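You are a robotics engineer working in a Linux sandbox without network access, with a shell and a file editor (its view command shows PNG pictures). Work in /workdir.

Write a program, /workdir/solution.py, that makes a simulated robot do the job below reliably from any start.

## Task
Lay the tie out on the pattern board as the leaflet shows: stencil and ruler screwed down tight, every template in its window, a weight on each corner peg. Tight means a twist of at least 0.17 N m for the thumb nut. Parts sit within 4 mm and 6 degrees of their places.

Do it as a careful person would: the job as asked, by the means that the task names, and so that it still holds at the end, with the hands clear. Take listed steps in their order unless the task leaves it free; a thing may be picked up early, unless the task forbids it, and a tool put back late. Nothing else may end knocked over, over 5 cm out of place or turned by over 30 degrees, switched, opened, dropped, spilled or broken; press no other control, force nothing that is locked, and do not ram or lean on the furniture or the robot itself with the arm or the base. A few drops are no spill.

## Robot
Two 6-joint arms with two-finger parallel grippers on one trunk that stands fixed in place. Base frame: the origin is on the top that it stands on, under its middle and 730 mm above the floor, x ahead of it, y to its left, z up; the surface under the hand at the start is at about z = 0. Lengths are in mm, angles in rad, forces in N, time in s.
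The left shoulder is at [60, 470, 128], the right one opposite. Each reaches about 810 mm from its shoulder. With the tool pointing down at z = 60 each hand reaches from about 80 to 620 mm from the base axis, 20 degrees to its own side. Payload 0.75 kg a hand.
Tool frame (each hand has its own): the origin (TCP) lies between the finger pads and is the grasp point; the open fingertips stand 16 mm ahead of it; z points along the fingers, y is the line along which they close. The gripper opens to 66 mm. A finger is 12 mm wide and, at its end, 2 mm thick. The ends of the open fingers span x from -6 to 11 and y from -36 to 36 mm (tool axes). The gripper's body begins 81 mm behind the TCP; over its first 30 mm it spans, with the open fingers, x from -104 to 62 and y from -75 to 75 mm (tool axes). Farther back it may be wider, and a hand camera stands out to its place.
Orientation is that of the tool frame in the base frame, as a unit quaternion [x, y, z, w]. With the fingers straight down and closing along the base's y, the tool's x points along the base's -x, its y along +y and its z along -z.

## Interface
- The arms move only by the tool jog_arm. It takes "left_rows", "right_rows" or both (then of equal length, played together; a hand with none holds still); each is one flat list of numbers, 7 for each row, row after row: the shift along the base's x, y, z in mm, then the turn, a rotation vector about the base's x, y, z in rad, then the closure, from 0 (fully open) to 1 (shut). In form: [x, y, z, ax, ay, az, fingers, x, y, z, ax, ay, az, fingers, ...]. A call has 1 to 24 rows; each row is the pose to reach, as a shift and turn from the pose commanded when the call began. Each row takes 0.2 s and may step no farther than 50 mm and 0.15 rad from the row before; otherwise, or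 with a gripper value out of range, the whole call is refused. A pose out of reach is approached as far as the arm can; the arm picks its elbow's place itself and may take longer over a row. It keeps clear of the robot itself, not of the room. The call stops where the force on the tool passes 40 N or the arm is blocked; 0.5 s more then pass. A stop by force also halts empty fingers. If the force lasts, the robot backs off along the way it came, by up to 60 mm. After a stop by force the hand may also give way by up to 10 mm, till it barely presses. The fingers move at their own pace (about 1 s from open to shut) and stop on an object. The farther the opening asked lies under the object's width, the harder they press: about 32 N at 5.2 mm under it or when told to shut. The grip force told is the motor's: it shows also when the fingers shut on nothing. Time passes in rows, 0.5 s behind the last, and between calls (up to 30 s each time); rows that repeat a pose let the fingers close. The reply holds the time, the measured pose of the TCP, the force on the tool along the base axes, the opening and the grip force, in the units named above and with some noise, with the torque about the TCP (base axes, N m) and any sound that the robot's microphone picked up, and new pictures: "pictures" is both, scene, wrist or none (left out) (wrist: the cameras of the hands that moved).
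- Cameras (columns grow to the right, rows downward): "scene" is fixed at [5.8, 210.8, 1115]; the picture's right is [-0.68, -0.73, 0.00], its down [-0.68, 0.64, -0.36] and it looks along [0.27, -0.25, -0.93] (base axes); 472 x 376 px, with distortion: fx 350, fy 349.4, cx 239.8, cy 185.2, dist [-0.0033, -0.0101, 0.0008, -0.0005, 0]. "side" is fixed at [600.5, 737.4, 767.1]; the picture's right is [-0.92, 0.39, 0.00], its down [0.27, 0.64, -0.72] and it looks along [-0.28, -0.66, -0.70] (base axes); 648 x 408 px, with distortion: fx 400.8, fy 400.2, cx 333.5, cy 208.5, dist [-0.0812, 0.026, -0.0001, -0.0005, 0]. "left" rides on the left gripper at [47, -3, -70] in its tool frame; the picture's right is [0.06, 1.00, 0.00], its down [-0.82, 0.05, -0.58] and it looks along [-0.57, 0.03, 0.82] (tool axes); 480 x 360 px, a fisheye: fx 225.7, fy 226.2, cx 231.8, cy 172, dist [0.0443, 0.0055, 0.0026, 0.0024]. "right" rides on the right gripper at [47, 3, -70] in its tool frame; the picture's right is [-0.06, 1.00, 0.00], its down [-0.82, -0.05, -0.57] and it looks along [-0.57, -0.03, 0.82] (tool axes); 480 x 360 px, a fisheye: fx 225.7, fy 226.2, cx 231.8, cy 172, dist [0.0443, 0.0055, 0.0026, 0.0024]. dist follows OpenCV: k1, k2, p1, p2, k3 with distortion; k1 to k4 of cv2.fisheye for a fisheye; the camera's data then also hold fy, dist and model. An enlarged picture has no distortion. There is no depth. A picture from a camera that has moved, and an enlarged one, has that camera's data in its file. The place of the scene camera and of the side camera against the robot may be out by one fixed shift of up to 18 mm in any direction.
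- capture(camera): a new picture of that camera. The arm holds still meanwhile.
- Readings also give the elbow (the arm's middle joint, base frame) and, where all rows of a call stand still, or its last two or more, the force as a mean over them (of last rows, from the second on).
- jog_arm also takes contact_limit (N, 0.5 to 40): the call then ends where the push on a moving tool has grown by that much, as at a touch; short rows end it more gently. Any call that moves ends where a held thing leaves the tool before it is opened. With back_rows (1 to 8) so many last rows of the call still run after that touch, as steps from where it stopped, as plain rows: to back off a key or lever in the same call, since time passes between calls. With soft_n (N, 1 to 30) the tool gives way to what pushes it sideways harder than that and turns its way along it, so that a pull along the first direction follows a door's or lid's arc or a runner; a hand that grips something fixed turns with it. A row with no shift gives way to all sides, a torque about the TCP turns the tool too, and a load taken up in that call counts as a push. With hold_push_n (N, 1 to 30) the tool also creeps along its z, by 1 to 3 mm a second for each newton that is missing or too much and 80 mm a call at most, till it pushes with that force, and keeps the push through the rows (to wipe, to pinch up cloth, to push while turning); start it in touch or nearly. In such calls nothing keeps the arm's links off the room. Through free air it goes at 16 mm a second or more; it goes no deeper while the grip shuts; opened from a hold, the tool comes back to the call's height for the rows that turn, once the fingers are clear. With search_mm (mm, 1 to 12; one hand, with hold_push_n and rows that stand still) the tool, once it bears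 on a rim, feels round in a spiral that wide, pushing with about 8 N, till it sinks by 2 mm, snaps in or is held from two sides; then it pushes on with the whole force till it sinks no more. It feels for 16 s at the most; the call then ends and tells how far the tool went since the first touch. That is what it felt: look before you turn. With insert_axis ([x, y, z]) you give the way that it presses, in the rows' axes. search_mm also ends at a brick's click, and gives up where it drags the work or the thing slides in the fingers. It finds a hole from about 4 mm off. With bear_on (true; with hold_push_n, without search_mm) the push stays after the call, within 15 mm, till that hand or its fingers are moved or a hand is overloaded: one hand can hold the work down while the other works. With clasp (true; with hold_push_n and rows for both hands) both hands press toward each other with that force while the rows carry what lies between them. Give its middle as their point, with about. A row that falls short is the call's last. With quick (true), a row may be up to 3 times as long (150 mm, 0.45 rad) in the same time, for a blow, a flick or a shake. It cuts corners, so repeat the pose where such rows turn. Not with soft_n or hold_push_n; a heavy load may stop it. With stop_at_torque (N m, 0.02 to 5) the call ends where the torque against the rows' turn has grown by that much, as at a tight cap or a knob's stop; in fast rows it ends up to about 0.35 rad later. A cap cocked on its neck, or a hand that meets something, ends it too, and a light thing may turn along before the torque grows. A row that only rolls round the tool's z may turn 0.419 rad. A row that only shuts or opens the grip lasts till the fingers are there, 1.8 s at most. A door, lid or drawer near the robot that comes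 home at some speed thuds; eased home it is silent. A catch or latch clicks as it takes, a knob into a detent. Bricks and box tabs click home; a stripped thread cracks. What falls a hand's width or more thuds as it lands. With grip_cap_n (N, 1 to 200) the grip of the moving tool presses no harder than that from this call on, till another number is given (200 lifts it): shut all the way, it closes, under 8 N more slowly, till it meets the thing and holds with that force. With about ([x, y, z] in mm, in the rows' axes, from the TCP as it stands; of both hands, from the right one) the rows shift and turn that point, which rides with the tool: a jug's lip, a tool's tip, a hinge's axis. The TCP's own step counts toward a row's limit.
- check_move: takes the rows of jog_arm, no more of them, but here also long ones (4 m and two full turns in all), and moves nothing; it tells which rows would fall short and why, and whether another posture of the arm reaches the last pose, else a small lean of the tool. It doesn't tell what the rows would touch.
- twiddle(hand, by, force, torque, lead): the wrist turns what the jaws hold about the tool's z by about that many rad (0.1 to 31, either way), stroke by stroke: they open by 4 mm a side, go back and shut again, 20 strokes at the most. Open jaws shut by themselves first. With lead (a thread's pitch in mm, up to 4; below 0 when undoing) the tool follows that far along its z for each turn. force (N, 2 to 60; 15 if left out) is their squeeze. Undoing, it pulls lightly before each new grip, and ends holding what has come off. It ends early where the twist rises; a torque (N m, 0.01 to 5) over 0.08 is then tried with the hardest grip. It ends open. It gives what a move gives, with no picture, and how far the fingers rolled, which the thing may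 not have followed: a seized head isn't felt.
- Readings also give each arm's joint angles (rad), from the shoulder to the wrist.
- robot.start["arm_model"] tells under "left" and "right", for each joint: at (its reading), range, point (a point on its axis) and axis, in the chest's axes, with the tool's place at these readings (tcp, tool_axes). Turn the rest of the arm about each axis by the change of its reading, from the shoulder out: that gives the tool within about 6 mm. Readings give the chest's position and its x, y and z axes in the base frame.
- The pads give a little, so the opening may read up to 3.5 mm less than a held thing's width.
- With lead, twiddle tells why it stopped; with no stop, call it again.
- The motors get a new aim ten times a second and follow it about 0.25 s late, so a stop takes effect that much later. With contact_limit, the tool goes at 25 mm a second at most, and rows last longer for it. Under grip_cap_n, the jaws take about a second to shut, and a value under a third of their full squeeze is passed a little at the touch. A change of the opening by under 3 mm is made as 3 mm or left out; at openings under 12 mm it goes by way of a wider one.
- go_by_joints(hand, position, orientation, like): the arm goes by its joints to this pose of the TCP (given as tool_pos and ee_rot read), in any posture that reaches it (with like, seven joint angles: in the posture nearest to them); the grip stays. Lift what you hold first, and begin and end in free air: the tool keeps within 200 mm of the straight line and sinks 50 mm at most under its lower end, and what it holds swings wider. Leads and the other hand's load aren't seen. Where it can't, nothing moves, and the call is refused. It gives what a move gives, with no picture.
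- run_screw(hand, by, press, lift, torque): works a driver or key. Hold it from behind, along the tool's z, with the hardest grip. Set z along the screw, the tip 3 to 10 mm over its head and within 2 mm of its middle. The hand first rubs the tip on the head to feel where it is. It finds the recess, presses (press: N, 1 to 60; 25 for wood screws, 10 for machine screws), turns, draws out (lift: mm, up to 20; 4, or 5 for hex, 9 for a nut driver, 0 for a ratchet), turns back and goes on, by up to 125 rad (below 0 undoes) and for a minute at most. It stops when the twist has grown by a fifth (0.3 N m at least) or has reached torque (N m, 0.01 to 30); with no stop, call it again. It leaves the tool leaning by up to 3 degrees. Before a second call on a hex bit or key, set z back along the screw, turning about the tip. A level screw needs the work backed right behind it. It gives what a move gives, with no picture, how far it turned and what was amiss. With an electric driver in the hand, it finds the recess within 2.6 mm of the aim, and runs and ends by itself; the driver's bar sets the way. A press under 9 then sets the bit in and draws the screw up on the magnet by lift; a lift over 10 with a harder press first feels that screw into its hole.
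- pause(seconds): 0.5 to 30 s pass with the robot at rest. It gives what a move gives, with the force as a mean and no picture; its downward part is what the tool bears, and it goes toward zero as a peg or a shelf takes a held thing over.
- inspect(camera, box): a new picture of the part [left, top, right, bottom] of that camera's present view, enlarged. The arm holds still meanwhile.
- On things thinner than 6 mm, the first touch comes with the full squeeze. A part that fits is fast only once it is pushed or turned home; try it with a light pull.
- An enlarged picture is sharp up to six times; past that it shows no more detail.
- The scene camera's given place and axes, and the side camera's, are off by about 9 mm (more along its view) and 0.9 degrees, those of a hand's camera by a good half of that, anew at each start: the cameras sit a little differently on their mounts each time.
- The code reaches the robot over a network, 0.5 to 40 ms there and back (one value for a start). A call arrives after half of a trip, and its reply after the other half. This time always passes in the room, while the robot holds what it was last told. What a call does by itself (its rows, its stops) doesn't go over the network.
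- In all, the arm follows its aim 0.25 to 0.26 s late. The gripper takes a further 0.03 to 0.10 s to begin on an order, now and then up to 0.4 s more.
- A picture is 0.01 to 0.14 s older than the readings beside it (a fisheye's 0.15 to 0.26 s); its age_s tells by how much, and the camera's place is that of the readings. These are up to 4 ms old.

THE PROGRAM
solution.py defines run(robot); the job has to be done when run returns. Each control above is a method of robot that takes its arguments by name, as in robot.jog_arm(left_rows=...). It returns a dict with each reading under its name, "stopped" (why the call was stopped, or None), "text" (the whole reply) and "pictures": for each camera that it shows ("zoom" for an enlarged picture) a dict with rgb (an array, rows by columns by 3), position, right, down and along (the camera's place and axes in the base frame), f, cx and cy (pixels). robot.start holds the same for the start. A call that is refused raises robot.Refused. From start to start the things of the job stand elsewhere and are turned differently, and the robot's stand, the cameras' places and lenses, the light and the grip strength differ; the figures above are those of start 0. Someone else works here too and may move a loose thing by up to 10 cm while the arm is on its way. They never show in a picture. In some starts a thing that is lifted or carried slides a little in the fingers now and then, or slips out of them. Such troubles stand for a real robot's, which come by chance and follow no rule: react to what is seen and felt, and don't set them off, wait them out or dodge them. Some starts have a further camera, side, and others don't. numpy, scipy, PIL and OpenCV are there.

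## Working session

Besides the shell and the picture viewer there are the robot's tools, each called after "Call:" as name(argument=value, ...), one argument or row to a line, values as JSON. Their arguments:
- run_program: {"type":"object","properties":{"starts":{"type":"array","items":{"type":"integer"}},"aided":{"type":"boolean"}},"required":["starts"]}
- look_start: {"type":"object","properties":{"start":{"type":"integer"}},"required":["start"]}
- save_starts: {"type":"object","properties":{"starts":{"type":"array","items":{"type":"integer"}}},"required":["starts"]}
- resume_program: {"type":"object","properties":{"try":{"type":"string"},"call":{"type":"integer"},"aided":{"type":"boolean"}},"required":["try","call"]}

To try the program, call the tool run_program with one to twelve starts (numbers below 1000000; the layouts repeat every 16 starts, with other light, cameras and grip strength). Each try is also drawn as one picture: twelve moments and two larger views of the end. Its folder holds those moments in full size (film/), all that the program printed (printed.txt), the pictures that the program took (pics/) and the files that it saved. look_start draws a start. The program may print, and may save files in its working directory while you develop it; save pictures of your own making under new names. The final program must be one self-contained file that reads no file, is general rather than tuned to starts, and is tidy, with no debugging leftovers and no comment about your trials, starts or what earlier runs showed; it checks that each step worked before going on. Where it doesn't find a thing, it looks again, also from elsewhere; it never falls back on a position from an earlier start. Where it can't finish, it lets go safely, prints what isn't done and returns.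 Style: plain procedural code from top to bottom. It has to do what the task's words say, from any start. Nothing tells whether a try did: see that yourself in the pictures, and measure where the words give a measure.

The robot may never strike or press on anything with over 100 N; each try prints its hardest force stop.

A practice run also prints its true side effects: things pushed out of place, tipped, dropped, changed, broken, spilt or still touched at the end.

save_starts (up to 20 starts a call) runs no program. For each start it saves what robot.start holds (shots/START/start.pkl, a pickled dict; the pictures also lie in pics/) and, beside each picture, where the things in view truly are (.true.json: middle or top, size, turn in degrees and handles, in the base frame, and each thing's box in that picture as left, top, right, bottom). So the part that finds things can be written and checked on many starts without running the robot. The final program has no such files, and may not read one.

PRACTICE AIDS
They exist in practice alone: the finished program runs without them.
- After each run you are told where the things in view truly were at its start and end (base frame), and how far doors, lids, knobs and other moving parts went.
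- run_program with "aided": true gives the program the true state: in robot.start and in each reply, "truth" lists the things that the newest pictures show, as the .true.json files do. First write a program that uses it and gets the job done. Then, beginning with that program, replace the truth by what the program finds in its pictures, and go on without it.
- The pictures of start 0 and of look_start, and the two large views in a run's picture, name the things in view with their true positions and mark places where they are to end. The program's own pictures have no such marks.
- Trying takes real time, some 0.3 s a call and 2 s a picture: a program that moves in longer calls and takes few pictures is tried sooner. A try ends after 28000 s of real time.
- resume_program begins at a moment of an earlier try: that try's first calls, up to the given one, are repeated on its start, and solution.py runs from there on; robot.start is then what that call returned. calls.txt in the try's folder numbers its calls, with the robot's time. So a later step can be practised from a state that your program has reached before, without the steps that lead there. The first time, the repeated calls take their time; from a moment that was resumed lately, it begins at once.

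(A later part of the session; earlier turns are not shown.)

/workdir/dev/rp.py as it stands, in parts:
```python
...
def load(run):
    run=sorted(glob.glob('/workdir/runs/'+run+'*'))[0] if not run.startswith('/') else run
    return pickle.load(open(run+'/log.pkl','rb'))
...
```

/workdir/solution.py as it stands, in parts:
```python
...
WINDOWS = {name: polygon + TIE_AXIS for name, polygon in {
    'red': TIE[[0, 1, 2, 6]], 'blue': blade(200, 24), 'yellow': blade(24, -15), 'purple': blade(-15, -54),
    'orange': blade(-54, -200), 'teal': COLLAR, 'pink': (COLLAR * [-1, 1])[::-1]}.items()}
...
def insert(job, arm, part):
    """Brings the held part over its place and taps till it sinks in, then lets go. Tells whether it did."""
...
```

Call:
run_program(
  starts=[74,75,77,78,79,80,81,82,83,84,85,86],
)

```text
start 74: the program ran to its end; ended at 1293 s after 926 calls; force stops 0; side effects: none; picture: runs/046_start74/film.png
truly, at the start (base frame, mm): pattern board middle [394.0, -14.0, 28.0], turned -91.0 degrees; tie stencil middle [397.0, 383.0, 21.0], turned -61.0 degrees; guide ruler middle [230.0, -11.0, 20.0], turned -91.0 degrees; knot template middle [490.0, -450.0, 21.0], turned 152.0 degrees; upper blade template middle [465.0, -267.0, 21.0], turned -106.0 degrees; middle blade template middle [319.0, -392.0, 21.0], turned -28.0 degrees; lower blade template middle [306.0, -263.0, 21.0], turned -101.0 degrees; tip template middle [412.0, -436.0, 21.0], turned 150.0 degrees; collar template middle [470.0, -340.0, 21.0], turned -111.0 degrees; collar template middle [401.0, -278.0, 21.0], turned 74.0 degrees; pattern weight middle [230.0, 174.0, 20.0], turned -91.0 degrees; pattern weight middle [225.0, -196.0, 20.0], turned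 -91.0 degrees; pattern weight middle [224.0, -286.0, 20.0], turned -91.0 degrees; pattern weight middle [223.0, -376.0, 20.0], turned -91.0 degrees; thumb nut middle [190.0, 240.0, 17.0], turned -63.0 degrees; thumb nut middle [122.0, 196.0, 8.0], turned -87.0 degrees
truly, at the end (base frame, mm): pattern board middle [390.0, -18.0, 28.0], turned -91.0 degrees; tie stencil middle [391.0, -19.0, 37.0], turned -91.0 degrees; guide ruler middle [327.0, -16.0, 31.0], turned -91.0 degrees; knot template middle [414.0, 61.0, 37.0], turned -91.0 degrees; upper blade template middle [415.0, 20.0, 37.0], turned -91.0 degrees; middle blade template middle [414.0, -18.0, 37.0], turned -91.0 degrees; lower blade template middle [413.0, -57.0, 37.0], turned -91.0 degrees; tip template middle [411.0, -93.0, 37.0], turned -91.0 degrees; collar template middle [378.0, 62.0, 37.0], turned -91.0 degrees; collar template middle [451.0, 60.0, 37.0], turned -91.0 degrees; pattern weight middle [467.0, 138.0, 28.0], turned -128.0 degrees; pattern weight middle [462.0, -178.0, 28.0], turned -35.0 degrees; pattern weight middle [319.0, 140.0, 28.0], turned -162.0 degrees; pattern weight middle [313.0, -175.0, 28.0], turned -41.0 degrees; thumb nut middle [329.0, 78.0, 41.0], turned -61.0 degrees; thumb nut middle [325.0, -112.0, 41.0], turned -26.0 degrees
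The tie is laid out.

start 75: the program ran to its end; ended at 1298 s after 985 calls; force stops 0; side effects: none; picture: runs/046_start75/film.png
truly, at the start (base frame, mm): pattern board middle [398.0, -8.0, 28.0], turned -90.0 degrees; tie stencil middle [374.0, 386.0, 21.0], turned 96.0 degrees; guide ruler middle [233.0, -8.0, 20.0], turned -90.0 degrees; knot template middle [394.0, -335.0, 21.0], turned -70.0 degrees; upper blade template middle [474.0, -235.0, 21.0], turned -91.0 degrees; middle blade template middle [358.0, -433.0, 21.0], turned 69.0 degrees; lower blade template middle [314.0, -258.0, 21.0], turned -100.0 degrees; tip template middle [505.0, -323.0, 21.0], turned -170.0 degrees; collar template middle [305.0, -334.0, 21.0], turned -116.0 degrees; collar template middle [418.0, -237.0, 21.0], turned -14.0 degrees; pattern weight middle [231.0, 177.0, 20.0], turned -90.0 degrees; pattern weight middle [232.0, -193.0, 20.0], turned -90.0 degrees; pattern weight middle [232.0, -283.0, 20.0], turned -90.0 degrees; pattern weight middle [232.0, -373.0, 20.0], turned -90.0 degrees; thumb nut middle [136.0, 263.0, 8.0], turned -135.0 degrees; thumb nut middle [85.0, 151.0, 8.0], turned 125.0 degrees
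truly, at the end (base frame, mm): pattern board middle [394.0, -8.0, 28.0], turned -90.0 degrees; tie stencil middle [394.0, -8.0, 37.0], turned -90.0 degrees; guide ruler middle [330.0, -8.0, 31.0], turned -90.0 degrees; knot template middle [416.0, 75.0, 37.0], turned -90.0 degrees; upper blade template middle [417.0, 31.0, 37.0], turned -90.0 degrees; middle blade template middle [417.0, -7.0, 37.0], turned -90.0 degrees; lower blade template middle [417.0, -45.0, 37.0], turned -90.0 degrees; tip template middle [415.0, -81.0, 37.0], turned -90.0 degrees; collar template middle [379.0, 74.0, 37.0], turned -90.0 degrees; collar template middle [453.0, 72.0, 37.0], turned -89.0 degrees; pattern weight middle [469.0, 151.0, 28.0], turned -129.0 degrees; pattern weight middle [468.0, -167.0, 28.0], turned -68.0 degrees; pattern weight middle [319.0, 150.0, 28.0], turned -126.0 degrees; pattern weight middle [319.0, -166.0, 28.0], turned -52.0 degrees; thumb nut middle [330.0, -103.0, 41.0], turned -132.0 degrees; thumb nut middle [331.0, 87.0, 41.0], turned 124.0 degrees
The tie is laid out.

start 77: the program ran to its end; ended at 1365 s after 1002 calls; force stops 0; side effects: none; picture: runs/046_start77/film.png
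truly, at the start (base frame, mm): pattern board middle [394.0, -5.0, 28.0], turned -91.0 degrees; tie stencil middle [419.0, 373.0, 21.0], turned 85.0 degrees; guide ruler middle [229.0, -3.0, 20.0], turned -91.0 degrees; knot template middle [384.0, -332.0, 21.0], turned -71.0 degrees; upper blade template middle [456.0, -262.0, 21.0], turned 4.0 degrees; middle blade template middle [327.0, -450.0, 20.0], turned -83.0 degrees; lower blade template middle [305.0, -254.0, 21.0], turned -101.0 degrees; tip template middle [410.0, -421.0, 21.0], turned 26.0 degrees; collar template middle [495.0, -330.0, 21.0], turned -2.0 degrees; collar template middle [385.0, -261.0, 21.0], turned -76.0 degrees; pattern weight middle [230.0, 182.0, 20.0], turned -91.0 degrees; pattern weight middle [224.0, -188.0, 20.0], turned -91.0 degrees; pattern weight middle [223.0, -278.0, 20.0], turned -91.0 degrees; pattern weight middle [221.0, -368.0, 20.0], turned -91.0 degrees; thumb nut middle [236.0, 397.0, 17.0], turned -84.0 degrees; thumb nut middle [124.0, 126.0, 8.0], turned -57.0 degrees
truly, at the end (base frame, mm): pattern board middle [390.0, -6.0, 28.0], turned -91.0 degrees; tie stencil middle [390.0, -5.0, 37.0], turned -91.0 degrees; guide ruler middle [328.0, -4.0, 31.0], turned -91.0 degrees; knot template middle [415.0, 75.0, 37.0], turned -91.0 degrees; upper blade template middle [415.0, 32.0, 37.0], turned -91.0 degrees; middle blade template middle [414.0, -6.0, 37.0], turned -91.0 degrees; lower blade template middle [413.0, -44.0, 37.0], turned -91.0 degrees; tip template middle [410.0, -79.0, 37.0], turned -91.0 degrees; collar template middle [378.0, 76.0, 37.0], turned -92.0 degrees; collar template middle [451.0, 73.0, 37.0], turned -91.0 degrees; pattern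 weight middle [468.0, 149.0, 28.0], turned -116.0 degrees; pattern weight middle [461.0, -166.0, 28.0], turned -48.0 degrees; pattern weight middle [319.0, 154.0, 28.0], turned -150.0 degrees; pattern weight middle [312.0, -162.0, 28.0], turned -86.0 degrees; thumb nut middle [324.0, -100.0, 41.0], turned -98.0 degrees; thumb nut middle [329.0, 90.0, 41.0], turned -59.0 degrees
The tie is laid out.

start 78: the program ran to its end; ended at 1309 s after 936 calls; force stops 0; side effects: none; picture: runs/046_start78/film.png
truly, at the start (base frame, mm): pattern board middle [392.0, 20.0, 28.0], turned -89.0 degrees; tie stencil middle [390.0, 432.0, 21.0], turned 158.0 degrees; guide ruler middle [227.0, 16.0, 20.0], turned -89.0 degrees; knot template middle [330.0, -309.0, 21.0], turned -152.0 degrees; upper blade template middle [404.0, -239.0, 21.0], turned -12.0 degrees; middle blade template middle [315.0, -380.0, 21.0], turned -79.0 degrees; lower blade template middle [312.0, -232.0, 21.0], turned -99.0 degrees; tip template middle [451.0, -419.0, 21.0], turned -172.0 degrees; collar template middle [419.0, -310.0, 21.0], turned 145.0 degrees; collar template middle [530.0, -385.0, 17.0], turned 23.0 degrees; pattern weight middle [222.0, 201.0, 20.0], turned -89.0 degrees; pattern weight middle [229.0, -169.0, 20.0], turned -89.0 degrees; pattern weight middle [231.0, -259.0, 20.0], turned -89.0 degrees; pattern weight middle [233.0, -349.0, 20.0], turned -89.0 degrees; thumb nut middle [70.0, 120.0, 8.0], turned 63.0 degrees; thumb nut middle [183.0, 424.0, 17.0], turned -43.0 degrees
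truly, at the end (base frame, mm): pattern board middle [388.0, 18.0, 28.0], turned -89.0 degrees; tie stencil middle [388.0, 18.0, 37.0], turned -89.0 degrees; guide ruler middle [325.0, 17.0, 31.0], turned -89.0 degrees; knot template middle [408.0, 101.0, 37.0], turned -89.0 degrees; upper blade template middle [411.0, 59.0, 37.0], turned -89.0 degrees; middle blade template middle [412.0, 22.0, 37.0], turned -90.0 degrees; lower blade template middle [412.0, -19.0, 37.0], turned -89.0 degrees; tip template middle [411.0, -54.0, 37.0], turned -89.0 degrees; collar template middle [371.0, 98.0, 37.0], turned -89.0 degrees; collar template middle [446.0, 99.0, 37.0], turned -89.0 degrees; pattern weight middle [460.0, 177.0, 28.0], turned -120.0 degrees; pattern weight middle [466.0, -139.0, 28.0], turned -66.0 degrees; pattern weight middle [310.0, 175.0, 28.0], turned -147.0 degrees; pattern weight middle [317.0, -141.0, 28.0], turned -37.0 degrees; thumb nut middle [323.0, 111.0, 41.0], turned 70.0 degrees; thumb nut middle [327.0, -79.0, 41.0], turned -47.0 degrees
The tie is laid out.

start 79: the program ran to its end; ended at 1334 s after 986 calls; force stops 0; side effects: none; picture: runs/046_start79/film.png
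truly, at the start (base frame, mm): pattern board middle [400.0, 16.0, 28.0], turned -91.0 degrees; tie stencil middle [405.0, 367.0, 21.0], turned -7.0 degrees; guide ruler middle [235.0, 18.0, 20.0], turned -91.0 degrees; knot template middle [400.0, -371.0, 21.0], turned -15.0 degrees; upper blade template middle [472.0, -237.0, 21.0], turned -106.0 degrees; middle blade template middle [311.0, -339.0, 21.0], turned -114.0 degrees; lower blade template middle [331.0, -241.0, 21.0], turned 27.0 degrees; tip template middle [475.0, -383.0, 21.0], turned -66.0 degrees; collar template middle [477.0, -310.0, 21.0], turned -111.0 degrees; collar template middle [414.0, -230.0, 21.0], turned 86.0 degrees; pattern weight middle [235.0, 203.0, 20.0], turned -91.0 degrees; pattern weight middle [232.0, -167.0, 20.0], turned -91.0 degrees; pattern weight middle [231.0, -257.0, 20.0], turned -91.0 degrees; pattern weight middle [230.0, -347.0, 20.0], turned -91.0 degrees; thumb nut middle [154.0, 220.0, 8.0], turned -74.0 degrees; thumb nut middle [202.0, 355.0, 17.0], turned 157.0 degrees
truly, at the end (base frame, mm): pattern board middle [392.0, 7.0, 28.0], turned -91.0 degrees; tie stencil middle [393.0, 7.0, 37.0], turned -91.0 degrees; guide ruler middle [329.0, 10.0, 31.0], turned -91.0 degrees; knot template middle [416.0, 88.0, 37.0], turned -91.0 degrees; upper blade template middle [417.0, 45.0, 37.0], turned -92.0 degrees; middle blade template middle [417.0, 9.0, 37.0], turned -92.0 degrees; lower blade template middle [415.0, -31.0, 37.0], turned -91.0 degrees; tip template middle [413.0, -67.0, 37.0], turned -91.0 degrees; collar template middle [380.0, 89.0, 37.0], turned -91.0 degrees; collar template middle [454.0, 86.0, 37.0], turned -91.0 degrees; pattern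 weight middle [471.0, 163.0, 28.0], turned -81.0 degrees; pattern weight middle [464.0, -153.0, 28.0], turned -80.0 degrees; pattern weight middle [321.0, 166.0, 28.0], turned -155.0 degrees; pattern weight middle [315.0, -149.0, 28.0], turned -64.0 degrees; thumb nut middle [331.0, 104.0, 41.0], turned -73.0 degrees; thumb nut middle [327.0, -86.0, 41.0], turned 130.0 degrees
The tie is laid out.

start 80: the program ran to its end; ended at 1452 s after 1058 calls; force stops 0; side effects: none; picture: runs/046_start80/film.png
truly, at the start (base frame, mm): pattern board middle [395.0, -10.0, 28.0], turned -90.0 degrees; tie stencil middle [427.0, 365.0, 21.0], turned -124.0 degrees; guide ruler middle [230.0, -10.0, 20.0], turned -90.0 degrees; knot template middle [510.0, -437.0, 21.0], turned -137.0 degrees; upper blade template middle [452.0, -275.0, 21.0], turned -176.0 degrees; middle blade template middle [303.0, -459.0, 19.0], turned 18.0 degrees; lower blade template middle [310.0, -260.0, 21.0], turned -100.0 degrees; tip template middle [408.0, -424.0, 21.0], turned -114.0 degrees; collar template middle [474.0, -335.0, 21.0], turned -110.0 degrees; collar template middle [391.0, -265.0, 21.0], turned -75.0 degrees; pattern weight middle [228.0, 175.0, 20.0], turned -90.0 degrees; pattern weight middle [228.0, -195.0, 20.0], turned -90.0 degrees; pattern weight middle [228.0, -285.0, 20.0], turned -90.0 degrees; pattern weight middle [228.0, -375.0, 20.0], turned -90.0 degrees; thumb nut middle [106.0, 351.0, 8.0], turned -86.0 degrees; thumb nut middle [212.0, 418.0, 17.0], turned -103.0 degrees
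truly, at the end (base frame, mm): pattern board middle [394.0, -9.0, 28.0], turned -90.0 degrees; tie stencil middle [395.0, -8.0, 37.0], turned -90.0 degrees; guide ruler middle [332.0, -7.0, 31.0], turned -90.0 degrees; knot template middle [417.0, 74.0, 37.0], turned -90.0 degrees; upper blade template middle [418.0, 31.0, 37.0], turned -91.0 degrees; middle blade template middle [418.0, -5.0, 37.0], turned -91.0 degrees; lower blade template middle [418.0, -46.0, 37.0], turned -90.0 degrees; tip template middle [416.0, -81.0, 37.0], turned -90.0 degrees; collar template middle [380.0, 72.0, 37.0], turned -90.0 degrees; collar template middle [454.0, 72.0, 37.0], turned -91.0 degrees; pattern weight middle [469.0, 150.0, 28.0], turned -119.0 degrees; pattern weight middle [468.0, -168.0, 28.0], turned -16.0 degrees; pattern weight middle [320.0, 150.0, 28.0], turned -146.0 degrees; pattern weight middle [318.0, -166.0, 28.0], turned -64.0 degrees; thumb nut middle [331.0, 87.0, 41.0], turned -140.0 degrees; thumb nut middle [330.0, -103.0, 41.0], turned -89.0 degrees
The tie is laid out.

start 81: the program ran to its end; ended at 1551 s after 1101 calls; force stops 0; side effects: none; picture: runs/046_start81/film.png
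truly, at the start (base frame, mm): pattern board middle [395.0, -10.0, 28.0], turned -90.0 degrees; tie stencil middle [409.0, 354.0, 21.0], turned -15.0 degrees; guide ruler middle [230.0, -10.0, 20.0], turned -90.0 degrees; knot template middle [396.0, -434.0, 21.0], turned -3.0 degrees; upper blade template middle [520.0, -265.0, 20.0], turned 155.0 degrees; middle blade template middle [314.0, -434.0, 21.0], turned 2.0 degrees; lower blade template middle [310.0, -260.0, 21.0], turned -100.0 degrees; tip template middle [470.0, -434.0, 21.0], turned 161.0 degrees; collar template middle [501.0, -349.0, 21.0], turned 5.0 degrees; collar template middle [394.0, -300.0, 21.0], turned -126.0 degrees; pattern weight middle [228.0, 175.0, 20.0], turned -90.0 degrees; pattern weight middle [228.0, -195.0, 20.0], turned -90.0 degrees; pattern weight middle [228.0, -285.0, 20.0], turned -90.0 degrees; pattern weight middle [228.0, -375.0, 20.0], turned -90.0 degrees; thumb nut middle [103.0, 110.0, 8.0], turned 139.0 degrees; thumb nut middle [237.0, 376.0, 17.0], turned -104.0 degrees
truly, at the end (base frame, mm): pattern board middle [392.0, -11.0, 28.0], turned -90.0 degrees; tie stencil middle [393.0, -10.0, 37.0], turned -90.0 degrees; guide ruler middle [329.0, -9.0, 31.0], turned -90.0 degrees; knot template middle [416.0, 72.0, 37.0], turned -91.0 degrees; upper blade template middle [416.0, 29.0, 37.0], turned -90.0 degrees; middle blade template middle [417.0, -8.0, 37.0], turned -91.0 degrees; lower blade template middle [416.0, -48.0, 37.0], turned -90.0 degrees; tip template middle [414.0, -83.0, 37.0], turned -90.0 degrees; collar template middle [378.0, 70.0, 37.0], turned -90.0 degrees; collar template middle [453.0, 70.0, 37.0], turned -89.0 degrees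; pattern weight middle [469.0, 146.0, 28.0], turned -114.0 degrees; pattern weight middle [466.0, -169.0, 28.0], turned -58.0 degrees; pattern weight middle [319.0, 148.0, 28.0], turned -160.0 degrees; pattern weight middle [317.0, -168.0, 28.0], turned -48.0 degrees; thumb nut middle [330.0, 85.0, 41.0], turned 101.0 degrees; thumb nut middle [329.0, -105.0, 41.0], turned -55.0 degrees
The tie is laid out.

start 82: the program ran to its end; ended at 1394 s after 1040 calls; force stops 0; side effects: none; picture: runs/046_start82/film.png
truly, at the start (base frame, mm): pattern board middle [395.0, -10.0, 28.0], turned -90.0 degrees; tie stencil middle [334.0, 358.0, 21.0], turned -82.0 degrees; guide ruler middle [230.0, -10.0, 20.0], turned -90.0 degrees; knot template middle [391.0, -337.0, 21.0], turned -70.0 degrees; upper blade template middle [483.0, -268.0, 21.0], turned -110.0 degrees; middle blade template middle [306.0, -381.0, 21.0], turned 81.0 degrees; lower blade template middle [310.0, -260.0, 21.0], turned -100.0 degrees; tip template middle [402.0, -426.0, 21.0], turned 146.0 degrees; collar template middle [474.0, -335.0, 21.0], turned -110.0 degrees; collar template middle [498.0, -424.0, 21.0], turned -149.0 degrees; pattern weight middle [228.0, 175.0, 20.0], turned -90.0 degrees; pattern weight middle [228.0, -195.0, 20.0], turned -90.0 degrees; pattern weight middle [228.0, -285.0, 20.0], turned -90.0 degrees; pattern weight middle [228.0, -375.0, 20.0], turned -90.0 degrees; thumb nut middle [177.0, 364.0, 11.0], turned -17.0 degrees; thumb nut middle [133.0, 351.0, 8.0], turned -48.0 degrees
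truly, at the end (base frame, mm): pattern board middle [390.0, -13.0, 28.0], turned -90.0 degrees; tie stencil middle [391.0, -14.0, 37.0], turned -90.0 degrees; guide ruler middle [327.0, -13.0, 31.0], turned -90.0 degrees; knot template middle [413.0, 68.0, 37.0], turned -90.0 degrees; upper blade template middle [415.0, 26.0, 37.0], turned -90.0 degrees; middle blade template middle [415.0, -10.0, 37.0], turned -90.0 degrees; lower blade template middle [414.0, -51.0, 37.0], turned -91.0 degrees; tip template middle [412.0, -87.0, 37.0], turned -90.0 degrees; collar template middle [376.0, 66.0, 37.0], turned -90.0 degrees; collar template middle [450.0, 67.0, 37.0], turned -90.0 degrees; pattern weight middle [465.0, 145.0, 28.0], turned -107.0 degrees; pattern weight middle [465.0, -172.0, 28.0], turned -36.0 degrees; pattern weight middle [315.0, 146.0, 28.0], turned -132.0 degrees; pattern weight middle [315.0, -172.0, 28.0], turned -44.0 degrees; thumb nut middle [327.0, 82.0, 41.0], turned -36.0 degrees; thumb nut middle [327.0, -108.0, 41.0], turned -15.0 degrees
The tie is laid out.

start 83: the program ran to its end; ended at 1362 s after 996 calls; force stops 0; side effects: none; picture: runs/046_start83/film.png
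truly, at the start (base frame, mm): pattern board middle [394.0, -26.0, 28.0], turned -90.0 degrees; tie stencil middle [331.0, 355.0, 21.0], turned -19.0 degrees; guide ruler middle [229.0, -25.0, 20.0], turned -90.0 degrees; knot template middle [307.0, -359.0, 21.0], turned 2.0 degrees; upper blade template middle [469.0, -330.0, 21.0], turned -165.0 degrees; middle blade template middle [369.0, -451.0, 21.0], turned 17.0 degrees; lower blade template middle [307.0, -276.0, 21.0], turned -100.0 degrees; tip template middle [486.0, -429.0, 21.0], turned 170.0 degrees; collar template middle [387.0, -353.0, 21.0], turned -28.0 degrees; collar template middle [387.0, -281.0, 21.0], turned -75.0 degrees; pattern weight middle [228.0, 160.0, 20.0], turned -90.0 degrees; pattern weight middle [225.0, -210.0, 20.0], turned -90.0 degrees; pattern weight middle [225.0, -300.0, 20.0], turned -90.0 degrees; pattern weight middle [224.0, -390.0, 20.0], turned -90.0 degrees; thumb nut middle [80.0, 249.0, 8.0], turned 140.0 degrees; thumb nut middle [125.0, 155.0, 8.0], turned -112.0 degrees
truly, at the end (base frame, mm): pattern board middle [392.0, -26.0, 28.0], turned -90.0 degrees; tie stencil middle [393.0, -27.0, 37.0], turned -90.0 degrees; guide ruler middle [328.0, -26.0, 31.0], turned -90.0 degrees; knot template middle [416.0, 54.0, 37.0], turned -90.0 degrees; upper blade template middle [417.0, 12.0, 37.0], turned -89.0 degrees; middle blade template middle [416.0, -27.0, 37.0], turned -90.0 degrees; lower blade template middle [416.0, -65.0, 37.0], turned -90.0 degrees; tip template middle [414.0, -100.0, 37.0], turned -90.0 degrees; collar template middle [378.0, 54.0, 37.0], turned -90.0 degrees; collar template middle [453.0, 53.0, 37.0], turned -90.0 degrees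; pattern weight middle [468.0, 131.0, 28.0], turned -122.0 degrees; pattern weight middle [466.0, -185.0, 28.0], turned -29.0 degrees; pattern weight middle [318.0, 132.0, 28.0], turned -160.0 degrees; pattern weight middle [316.0, -185.0, 28.0], turned -52.0 degrees; thumb nut middle [329.0, -120.0, 41.0], turned 126.0 degrees; thumb nut middle [330.0, 69.0, 41.0], turned -96.0 degrees
The tie is laid out.

start 84: the program ran to its end; ended at 1347 s after 996 calls; force stops 0; side effects: none; picture: runs/046_start84/film.png
truly, at the start (base frame, mm): pattern board middle [395.0, -10.0, 28.0], turned -90.0 degrees; tie stencil middle [385.0, 374.0, 21.0], turned 90.0 degrees; guide ruler middle [230.0, -10.0, 20.0], turned -90.0 degrees; knot template middle [404.0, -357.0, 21.0], turned 32.0 degrees; upper blade template middle [504.0, -268.0, 21.0], turned -78.0 degrees; middle blade template middle [310.0, -408.0, 21.0], turned -80.0 degrees; lower blade template middle [310.0, -260.0, 21.0], turned -100.0 degrees; tip template middle [407.0, -445.0, 21.0], turned -105.0 degrees; collar template middle [524.0, -335.0, 19.0], turned 21.0 degrees; collar template middle [391.0, -265.0, 21.0], turned -75.0 degrees; pattern weight middle [228.0, 175.0, 20.0], turned -90.0 degrees; pattern weight middle [228.0, -195.0, 20.0], turned -90.0 degrees; pattern weight middle [228.0, -285.0, 20.0], turned -90.0 degrees; pattern weight middle [228.0, -375.0, 20.0], turned -90.0 degrees; thumb nut middle [81.0, 293.0, 8.0], turned 171.0 degrees; thumb nut middle [261.0, 390.0, 17.0], turned 60.0 degrees
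truly, at the end (base frame, mm): pattern board middle [390.0, -8.0, 28.0], turned -91.0 degrees; tie stencil middle [390.0, -7.0, 37.0], turned -91.0 degrees; guide ruler middle [326.0, -7.0, 31.0], turned -91.0 degrees; knot template middle [413.0, 75.0, 37.0], turned -91.0 degrees; upper blade template middle [414.0, 33.0, 37.0], turned -92.0 degrees; middle blade template middle [413.0, -5.0, 37.0], turned -92.0 degrees; lower blade template middle [412.0, -45.0, 37.0], turned -91.0 degrees; tip template middle [410.0, -80.0, 37.0], turned -91.0 degrees; collar template middle [377.0, 74.0, 37.0], turned -91.0 degrees; collar template middle [450.0, 73.0, 37.0], turned -91.0 degrees; pattern weight middle [467.0, 148.0, 28.0], turned -125.0 degrees; pattern weight middle [462.0, -168.0, 28.0], turned -76.0 degrees; pattern weight middle [318.0, 153.0, 28.0], turned -131.0 degrees; pattern weight middle [311.0, -165.0, 28.0], turned -45.0 degrees; thumb nut middle [325.0, -101.0, 41.0], turned -152.0 degrees; thumb nut middle [329.0, 89.0, 41.0], turned 33.0 degrees
The tie is laid out.

start 85: the program ran to its end; ended at 1309 s after 939 calls; force stops 0; side effects: none; picture: runs/046_start85/film.png
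truly, at the start (base frame, mm): pattern board middle [390.0, -2.0, 28.0], turned -90.0 degrees; tie stencil middle [407.0, 400.0, 21.0], turned 19.0 degrees; guide ruler middle [225.0, -3.0, 20.0], turned -90.0 degrees; knot template middle [389.0, -328.0, 21.0], turned -70.0 degrees; upper blade template middle [303.0, -352.0, 21.0], turned -70.0 degrees; middle blade template middle [340.0, -441.0, 21.0], turned -171.0 degrees; lower blade template middle [307.0, -253.0, 21.0], turned -100.0 degrees; tip template middle [450.0, -411.0, 21.0], turned -148.0 degrees; collar template middle [473.0, -326.0, 21.0], turned -110.0 degrees; collar template middle [398.0, -264.0, 21.0], turned 163.0 degrees; pattern weight middle [222.0, 182.0, 20.0], turned -90.0 degrees; pattern weight middle [225.0, -188.0, 20.0], turned -90.0 degrees; pattern weight middle [226.0, -278.0, 20.0], turned -90.0 degrees; pattern weight middle [226.0, -368.0, 20.0], turned -90.0 degrees; thumb nut middle [209.0, 401.0, 17.0], turned -91.0 degrees; thumb nut middle [76.0, 255.0, 8.0], turned -12.0 degrees
truly, at the end (base frame, mm): pattern board middle [384.0, -3.0, 28.0], turned -89.0 degrees; tie stencil middle [384.0, -2.0, 37.0], turned -90.0 degrees; guide ruler middle [321.0, -4.0, 31.0], turned -90.0 degrees; knot template middle [405.0, 80.0, 37.0], turned -90.0 degrees; upper blade template middle [407.0, 37.0, 37.0], turned -90.0 degrees; middle blade template middle [408.0, -1.0, 37.0], turned -90.0 degrees; lower blade template middle [407.0, -40.0, 37.0], turned -90.0 degrees; tip template middle [405.0, -75.0, 37.0], turned -90.0 degrees; collar template middle [368.0, 78.0, 37.0], turned -91.0 degrees; collar template middle [441.0, 79.0, 37.0], turned -89.0 degrees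; pattern weight middle [458.0, 156.0, 28.0], turned -110.0 degrees; pattern weight middle [461.0, -160.0, 28.0], turned -75.0 degrees; pattern weight middle [306.0, 155.0, 28.0], turned -91.0 degrees; pattern weight middle [311.0, -162.0, 28.0], turned -57.0 degrees; thumb nut middle [322.0, -99.0, 41.0], turned -68.0 degrees; thumb nut middle [320.0, 91.0, 41.0], turned -25.0 degrees
The tie is laid out.

start 86: the program ran to its end; ended at 1292 s after 927 calls; force stops 0; side effects: none; picture: runs/046_start86/film.png
truly, at the start (base frame, mm): pattern board middle [395.0, -10.0, 28.0], turned -90.0 degrees; tie stencil middle [343.0, 310.0, 21.0], turned -177.0 degrees; guide ruler middle [230.0, -10.0, 20.0], turned -90.0 degrees; knot template middle [328.0, -376.0, 21.0], turned -136.0 degrees; upper blade template middle [466.0, -243.0, 21.0], turned 68.0 degrees; middle blade template middle [329.0, -462.0, 17.0], turned -69.0 degrees; lower blade template middle [310.0, -260.0, 21.0], turned -100.0 degrees; tip template middle [462.0, -420.0, 21.0], turned -43.0 degrees; collar template middle [475.0, -335.0, 21.0], turned -110.0 degrees; collar template middle [391.0, -265.0, 21.0], turned -75.0 degrees; pattern weight middle [228.0, 175.0, 20.0], turned -90.0 degrees; pattern weight middle [228.0, -195.0, 20.0], turned -90.0 degrees; pattern weight middle [228.0, -285.0, 20.0], turned -90.0 degrees; pattern weight middle [228.0, -375.0, 20.0], turned -90.0 degrees; thumb nut middle [58.0, 298.0, 8.0], turned 59.0 degrees; thumb nut middle [83.0, 167.0, 8.0], turned 137.0 degrees
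truly, at the end (base frame, mm): pattern board middle [388.0, -14.0, 28.0], turned -90.0 degrees; tie stencil middle [388.0, -14.0, 37.0], turned -90.0 degrees; guide ruler middle [325.0, -14.0, 31.0], turned -90.0 degrees; knot template middle [410.0, 68.0, 37.0], turned -90.0 degrees; upper blade template middle [412.0, 26.0, 37.0], turned -90.0 degrees; middle blade template middle [412.0, -13.0, 37.0], turned -89.0 degrees; lower blade template middle [411.0, -51.0, 37.0], turned -90.0 degrees; tip template middle [409.0, -87.0, 37.0], turned -90.0 degrees; collar template middle [373.0, 66.0, 37.0], turned -90.0 degrees; collar template middle [447.0, 66.0, 37.0], turned -90.0 degrees; pattern weight middle [464.0, 144.0, 28.0], turned -118.0 degrees; pattern weight middle [464.0, -173.0, 28.0], turned -43.0 degrees; pattern weight middle [312.0, 144.0, 28.0], turned -144.0 degrees; pattern weight middle [315.0, -173.0, 28.0], turned -81.0 degrees; thumb nut middle [325.0, -109.0, 41.0], turned 81.0 degrees; thumb nut middle [325.0, 81.0, 41.0], turned 169.0 degrees
The tie is laid out.
```

```bash
cd /workdir; cmp solution.py runs/046_start86/solution.py && echo same file; head -c 700 runs/046_start79/calls.txt; echo; for d in runs/046*; do echo "$d drops $(grep -c 'left the tool' $d/calls.txt) torque-stops $(grep -c 'torque grew' $d/calls.txt) | $(cat $d/printed.txt | tr '\n' ' ')"; done
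cat > /tmp/chk.py <<'EOF'
import numpy as np, sys
sys.path.insert(0,'/workdir'); import solution as S
# board xy, board yaw, then stencil, ruler, 7 templates, 4 weights, 2 nuts (true end places as reported)
E={74:"390 -18 -91 391 -19 327 -16 414 61 415 20 414 -18 413 -57 411 -93 378 62 451 60 467 138 462 -178 319 140 313 -175 329 78 325 -112",
75:"394 -8 -90 394 -8 330 -8 416 75 417 31 417 -7 417 -45 415 -81 379 74 453 72 469 151 468 -167 319 150 319 -166 331 87 330 -103",
77:"390 -6 -91 390 -5 328 -4 415 75 415 32 414 -6 413 -44 410 -79 378 76 451 73 468 149 461 -166 319 154 312 -162 329 90 324 -100",
78:"388 18 -89 388 18 325 17 408 101 411 59 412 22 412 -19 411 -54 371 98 446 99 460 177 466 -139 310 175 317 -141 323 111 327 -79",
79:"392 7 -91 393 7 329 10 416 88 417 45 417 9 415 -31 413 -67 380 89 454 86 471 163 464 -153 321 166 315 -149 331 104 327 -86",
80:"394 -9 -90 395 -8 332 -7 417 74 418 31 418 -5 418 -46 416 -81 380 72 454 72 469 150 468 -168 320 150 318 -166 331 87 330 -103",
81:"392 -11 -90 393 -10 329 -9 416 72 416 29 417 -8 416 -48 414 -83 378 70 453 70 469 146 466 -169 319 148 317 -168 330 85 329 -105",
82:"390 -13 -90 391 -14 327 -13 413 68 415 26 415 -10 414 -51 412 -87 376 66 450 67 465 145 465 -172 315 146 315 -172 327 82 327 -108",
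83:"392 -26 -90 393 -27 328 -26 416 54 417 12 416 -27 416 -65 414 -100 378 54 453 53 468 131 466 -185 318 132 316 -185 330 69 329 -120",
84:"390 -8 -91 390 -7 326 -7 413 75 414 33 413 -5 412 -45 410 -80 377 74 450 73 467 148 462 -168 318 153 311 -165 329 89 325 -101",
85:"384 -3 -89 384 -2 321 -4 405 80 407 37 408 -1 407 -40 405 -75 368 78 441 79 458 156 461 -160 306 155 311 -162 320 91 322 -99",
86:"388 -14 -90 388 -14 325 -14 410 68 412 26 412 -13 411 -51 409 -87 373 66 447 66 464 144 464 -173 312 144 315 -173 325 81 325 -109"}
names=['stencil','ruler','red','blue','yellow','purple','orange','pink','teal']+['weight']*4+['nut']*2
box=lambda k:(S.WINDOWS[k].min(0)+S.WINDOWS[k].max(0))/2
G=np.array([(0,0),(-63,0)]+[box(k) for k in names[2:9]]+S.PEGS+S.STUDS)
print(G[2:9].round(1).tolist())
for s,t in E.items():
    v=np.array(t.split(),float); P=v[3:].reshape(-1,2)-v[:2]; a=np.radians(v[2]+90)
    P=P@np.array([[np.cos(a),-np.sin(a)],[np.sin(a),np.cos(a)]]); d=np.linalg.norm(P-G,axis=1)
    print(s,'worst %.1f mm'%d.max(),names[d.argmax()])
EOF
python3 /tmp/chk.py
```

```text
same file
1 4.4 s jog_arm
2 5.1 s go_by_joints
3 7.7 s jog_arm
4 8.4 s go_by_joints
5 8.4 s capture
6 13.0 s jog_arm
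7 14.1 s jog_arm
8 14.1 s capture
9 15.9 s jog_arm
10 17.4 s jog_arm
11 17.4 s capture
12 19.6 s jog_arm
13 21.4 s jog_arm
14 22.5 s jog_arm
15 22.5 s capture
16 26.1 s jog_arm
17 27.2 s jog_arm
18 27.2 s capture
19 30.5 s jog_arm
20 31.6 s jog_arm
21 31.6 s capture
22 33.9 s jog_arm
23 35.0 s jog_arm
24 35.0 s capture
25 39.6 s jog_arm
26 40.8 s jog_arm
27 40.8 s capture
28 43.8 s jog_arm
29 44.9 s jog_arm
30 44.9 s capture
31 47.9 s jog_arm
32 49.0 s jog_arm
33 49.0 s capture
34 52.1 s jog_arm
35 53.2 s jog_arm
36 53.2 s capture
37 55.6 s jog_arm
38 56.7 s jog_arm
39 56.7 s capture
40
runs/046_start74 drops 0 torque-stops 0 | The tie is laid out. 
runs/046_start75 drops 0 torque-stops 0 | The tie is laid out. 
runs/046_start77 drops 0 torque-stops 0 | The tie is laid out. 
runs/046_start78 drops 0 torque-stops 0 | The tie is laid out. 
runs/046_start79 drops 0 torque-stops 0 | The tie is laid out. 
runs/046_start80 drops 0 torque-stops 0 | The tie is laid out. 
runs/046_start81 drops 0 torque-stops 0 | The tie is laid out. 
runs/046_start82 drops 0 torque-stops 0 | The tie is laid out. 
runs/046_start83 drops 0 torque-stops 0 | The tie is laid out. 
runs/046_start84 drops 0 torque-stops 0 | The tie is laid out. 
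runs/046_start85 drops 0 torque-stops 0 | The tie is laid out. 
runs/046_start86 drops 0 torque-stops 0 | The tie is laid out. 
[[22.0, 82.0], [23.2, 39.7], [23.6, 2.6], [23.8, -36.2], [21.4, -72.3], [-14.8, 80.5], [58.8, 80.5]]
74 worst 2.7 mm red
75 worst 1.7 mm yellow
77 worst 2.2 mm yellow
78 worst 1.3 mm weight
79 worst 1.9 mm teal
80 worst 2.2 mm ruler
81 worst 2.3 mm teal
82 worst 2.0 mm blue
83 worst 3.6 mm yellow
84 worst 1.7 mm weight
85 worst 1.8 mm purple
86 worst 2.2 mm weight
```

View /workdir/runs/046_start79/film.png

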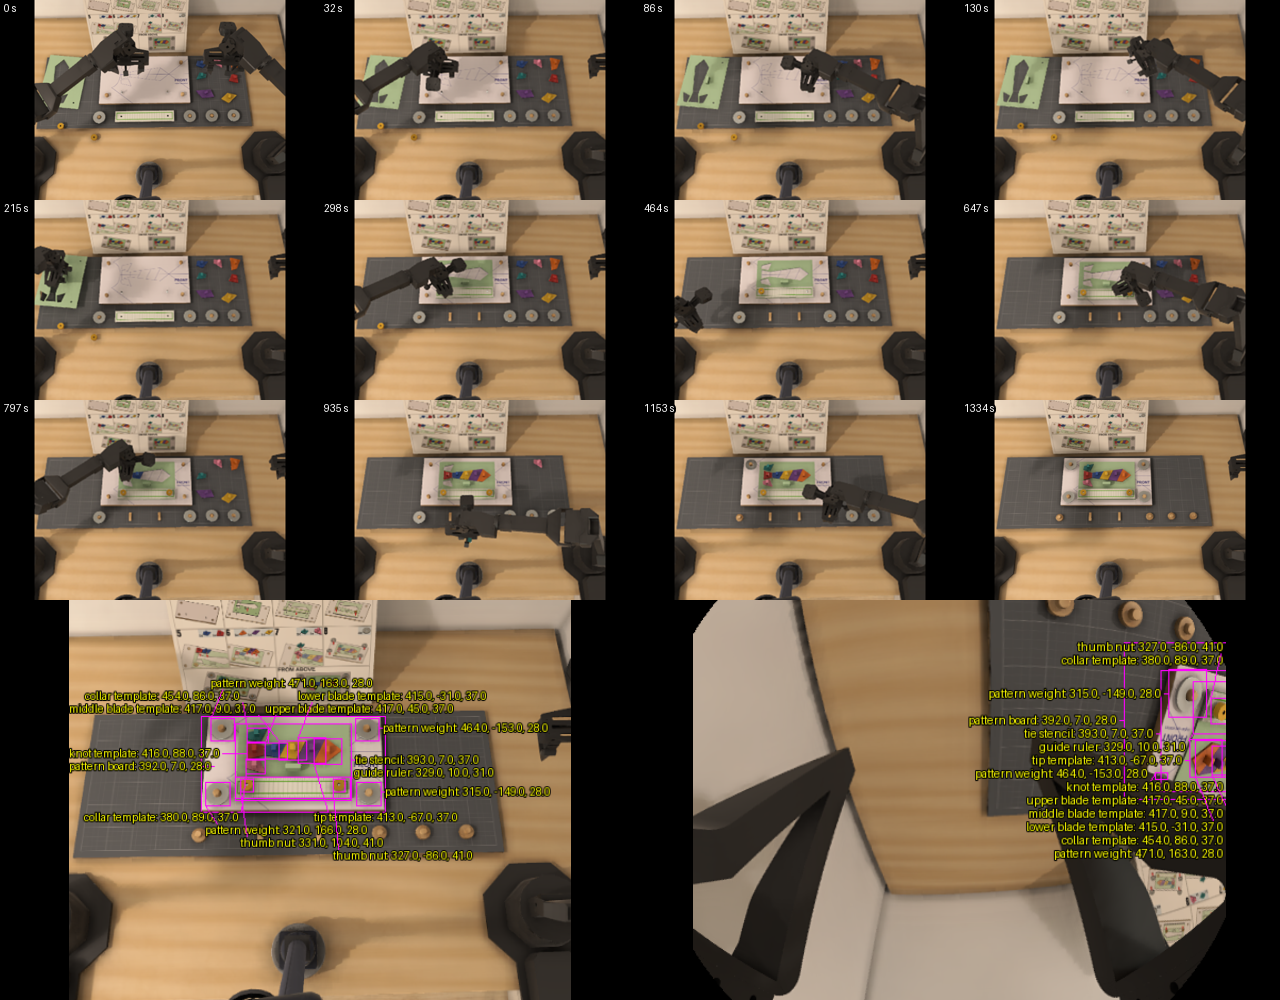

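```bash
cd /workdir; ls runs/046_start83/pics | sed -n '1,6p;200,206p'; ls runs/046_start83/pics | wc -l; f=$(ls runs/046_start83/pics/*.json | sed -n 120p); echo $f; head -c 600 $f; echo; grep -c "capture\|inspect" runs/046_start83/calls.txt; grep -h DROPPED runs/044*/dbg.txt
```

```text
000_left.json
000_left.png
000_right.json
000_right.png
000_scene.json
000_scene.png
298_zoom.png
303_zoom.json
303_zoom.png
310_zoom.json
310_zoom.png
318_zoom.json
318_zoom.png
486
runs/046_start83/pics/422_zoom.json
{"position": [375.4, -103.4, 153.5], "right": [0.4074, -0.9128, 0.0305], "down": [-0.7396, -0.3102, 0.5973], "along": [-0.5357, -0.2658, -0.8015], "f": 1218.6, "cx": 235.8, "cy": 437.8, "age_s": 0.231}
239
[808] DROPPED weight [ 229.61 -182.74   80.35]
[142] DROPPED stencil [330.15 249.09  92.44]
[133] DROPPED stencil [402.24 390.36  56.7 ]
[341] DROPPED nut [142.94  -0.97  58.06]
```

```bash
cd /workdir; cat > /tmp/seeks.py <<'EOF'
import glob,json,os,sys
for d in sorted(glob.glob('/workdir/runs/%s*'%sys.argv[1])):
    calls={int(l.split()[0]):l.split()[-1] for l in open(d+'/calls.txt') if l.split() and l.split()[0].isdigit()}
    pics=sorted((int(os.path.basename(f).split('_')[0]),os.path.basename(f).split('_')[1][:-5],json.load(open(f))['position']) for f in glob.glob(d+'/pics/*.json'))
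    out=[]; prev=None; 
    first=max(n for n,c,p in pics if n<135 and c in('left','right') and p[2]>270)
    for n,c,p in pics:
        if n>first and c in('left','right') and 190<p[2]<215 and prev and n-prev[0]>1: out.append('%d(%d calls after last picture, at %d %d)'%(n,n-prev[0],p[0],p[1]))
        prev=(n,c,p)
    print(d[-11:],out)
EOF
python3 /tmp/seeks.py 044; echo; python3 /tmp/seeks.py 046
```

```text
044_start60 []
044_start63 ['500(4 calls after last picture, at 135 44)']
044_start64 ['533(3 calls after last picture, at 429 93)', '606(3 calls after last picture, at 141 41)']
044_start65 ['435(3 calls after last picture, at 196 355)']
044_start67 ['249(3 calls after last picture, at 78 171)']
044_start68 ['561(3 calls after last picture, at 417 -398)']
044_start69 ['870(9 calls after last picture, at 192 -214)']
044_start70 ['677(3 calls after last picture, at 98 -11)']
044_start71 ['371(8 calls after last picture, at 414 322)']
044_start72 ['353(3 calls after last picture, at 189 433)']
044_start73 ['161(8 calls after last picture, at 363 418)']
044_start76 ['387(9 calls after last picture, at 98 -14)', '411(8 calls after last picture, at 168 8)']

046_start74 []
046_start75 []
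046_start77 []
046_start78 ['479(3 calls after last picture, at 361 -223)']
046_start79 ['168(10 calls after last picture, at 400 303)', '830(10 calls after last picture, at 468 208)', '843(3 calls after last picture, at 458 188)']
046_start80 ['1046(10 calls after last picture, at 236 -325)']
046_start81 ['417(3 calls after last picture, at 199 397)']
046_start82 ['251(9 calls after last picture, at 418 277)', '991(13 calls after last picture, at 195 80)']
046_start83 ['198(9 calls after last picture, at 233 -74)', '389(3 calls after last picture, at 102 -16)']
046_start84 []
046_start85 ['871(10 calls after last picture, at 184 -175)']
046_start86 ['531(3 calls after last picture, at 102 54)']
```

```bash
cd /workdir; cat > /tmp/m.py <<'EOF'
import glob,os,cv2,numpy as np
C=[(79,168),(79,830),(80,1046),(82,251),(82,991),(83,198),(85,871)]
rows=[]
for s,n in C:
    fs=sorted((int(os.path.basename(f).split('_')[0]),f) for f in glob.glob('runs/046_start%d/pics/*.png'%s))
    k=[i for i,(m,f) in enumerate(fs) if m==n][0]
    ims=[]
    for m,f in fs[k-1:k+2]:
        im=cv2.resize(cv2.imread(f),(264,198)); cv2.putText(im,'%d:%d'%(s,m),(3,16),0,0.55,(0,255,255),2); ims.append(im)
    rows.append(np.hstack(ims))
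rows.append(np.zeros_like(rows[0]))
cv2.imwrite('v/final_drops.png',np.hstack([np.vstack(rows[:4]),np.vstack(rows[4:])]))
EOF
python3 /tmp/m.py
```

```text
(no output)
```

View /workdir/v/final_drops.png

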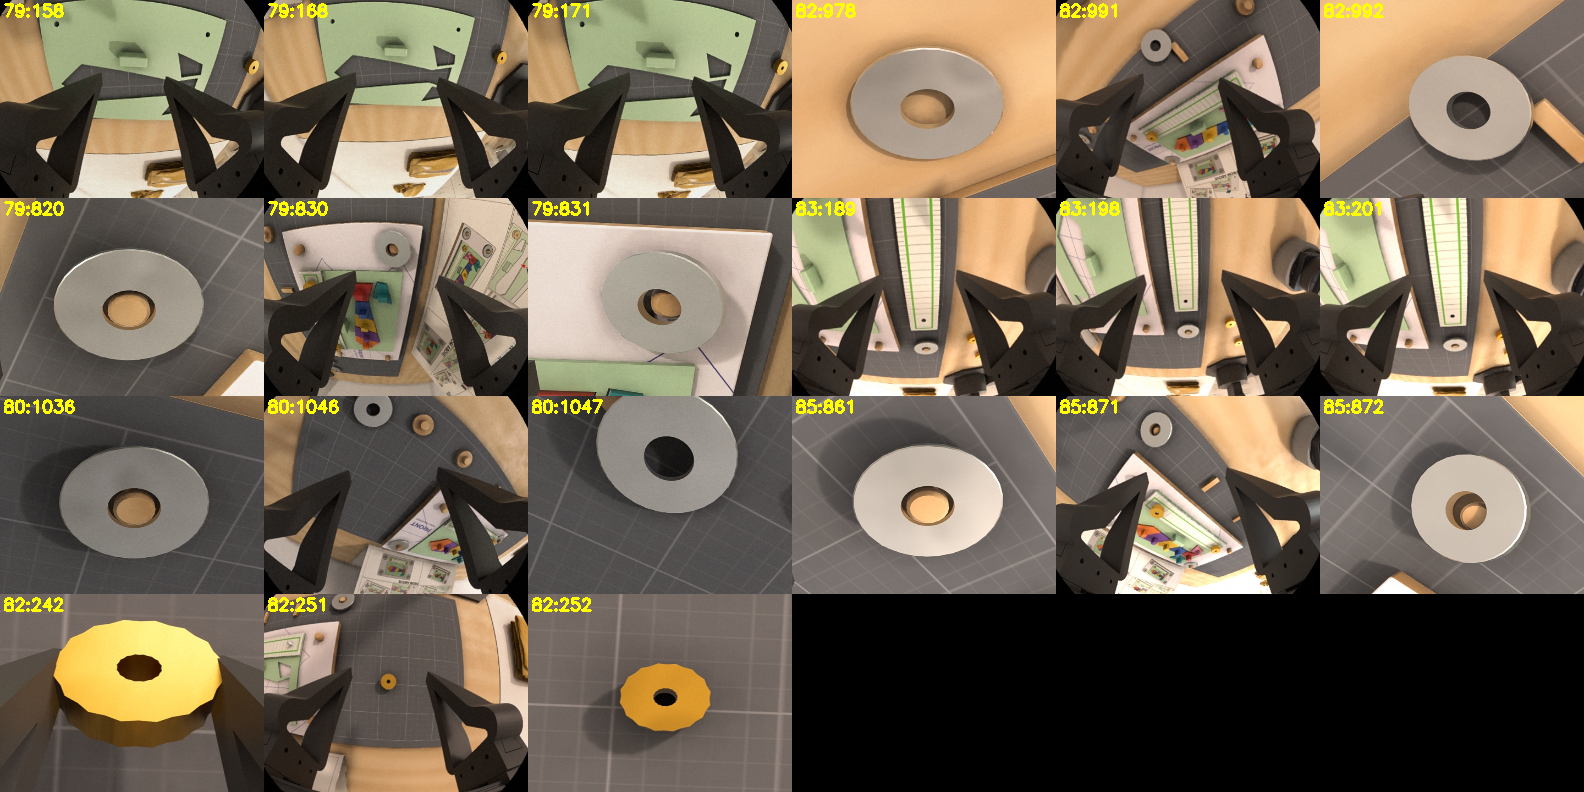

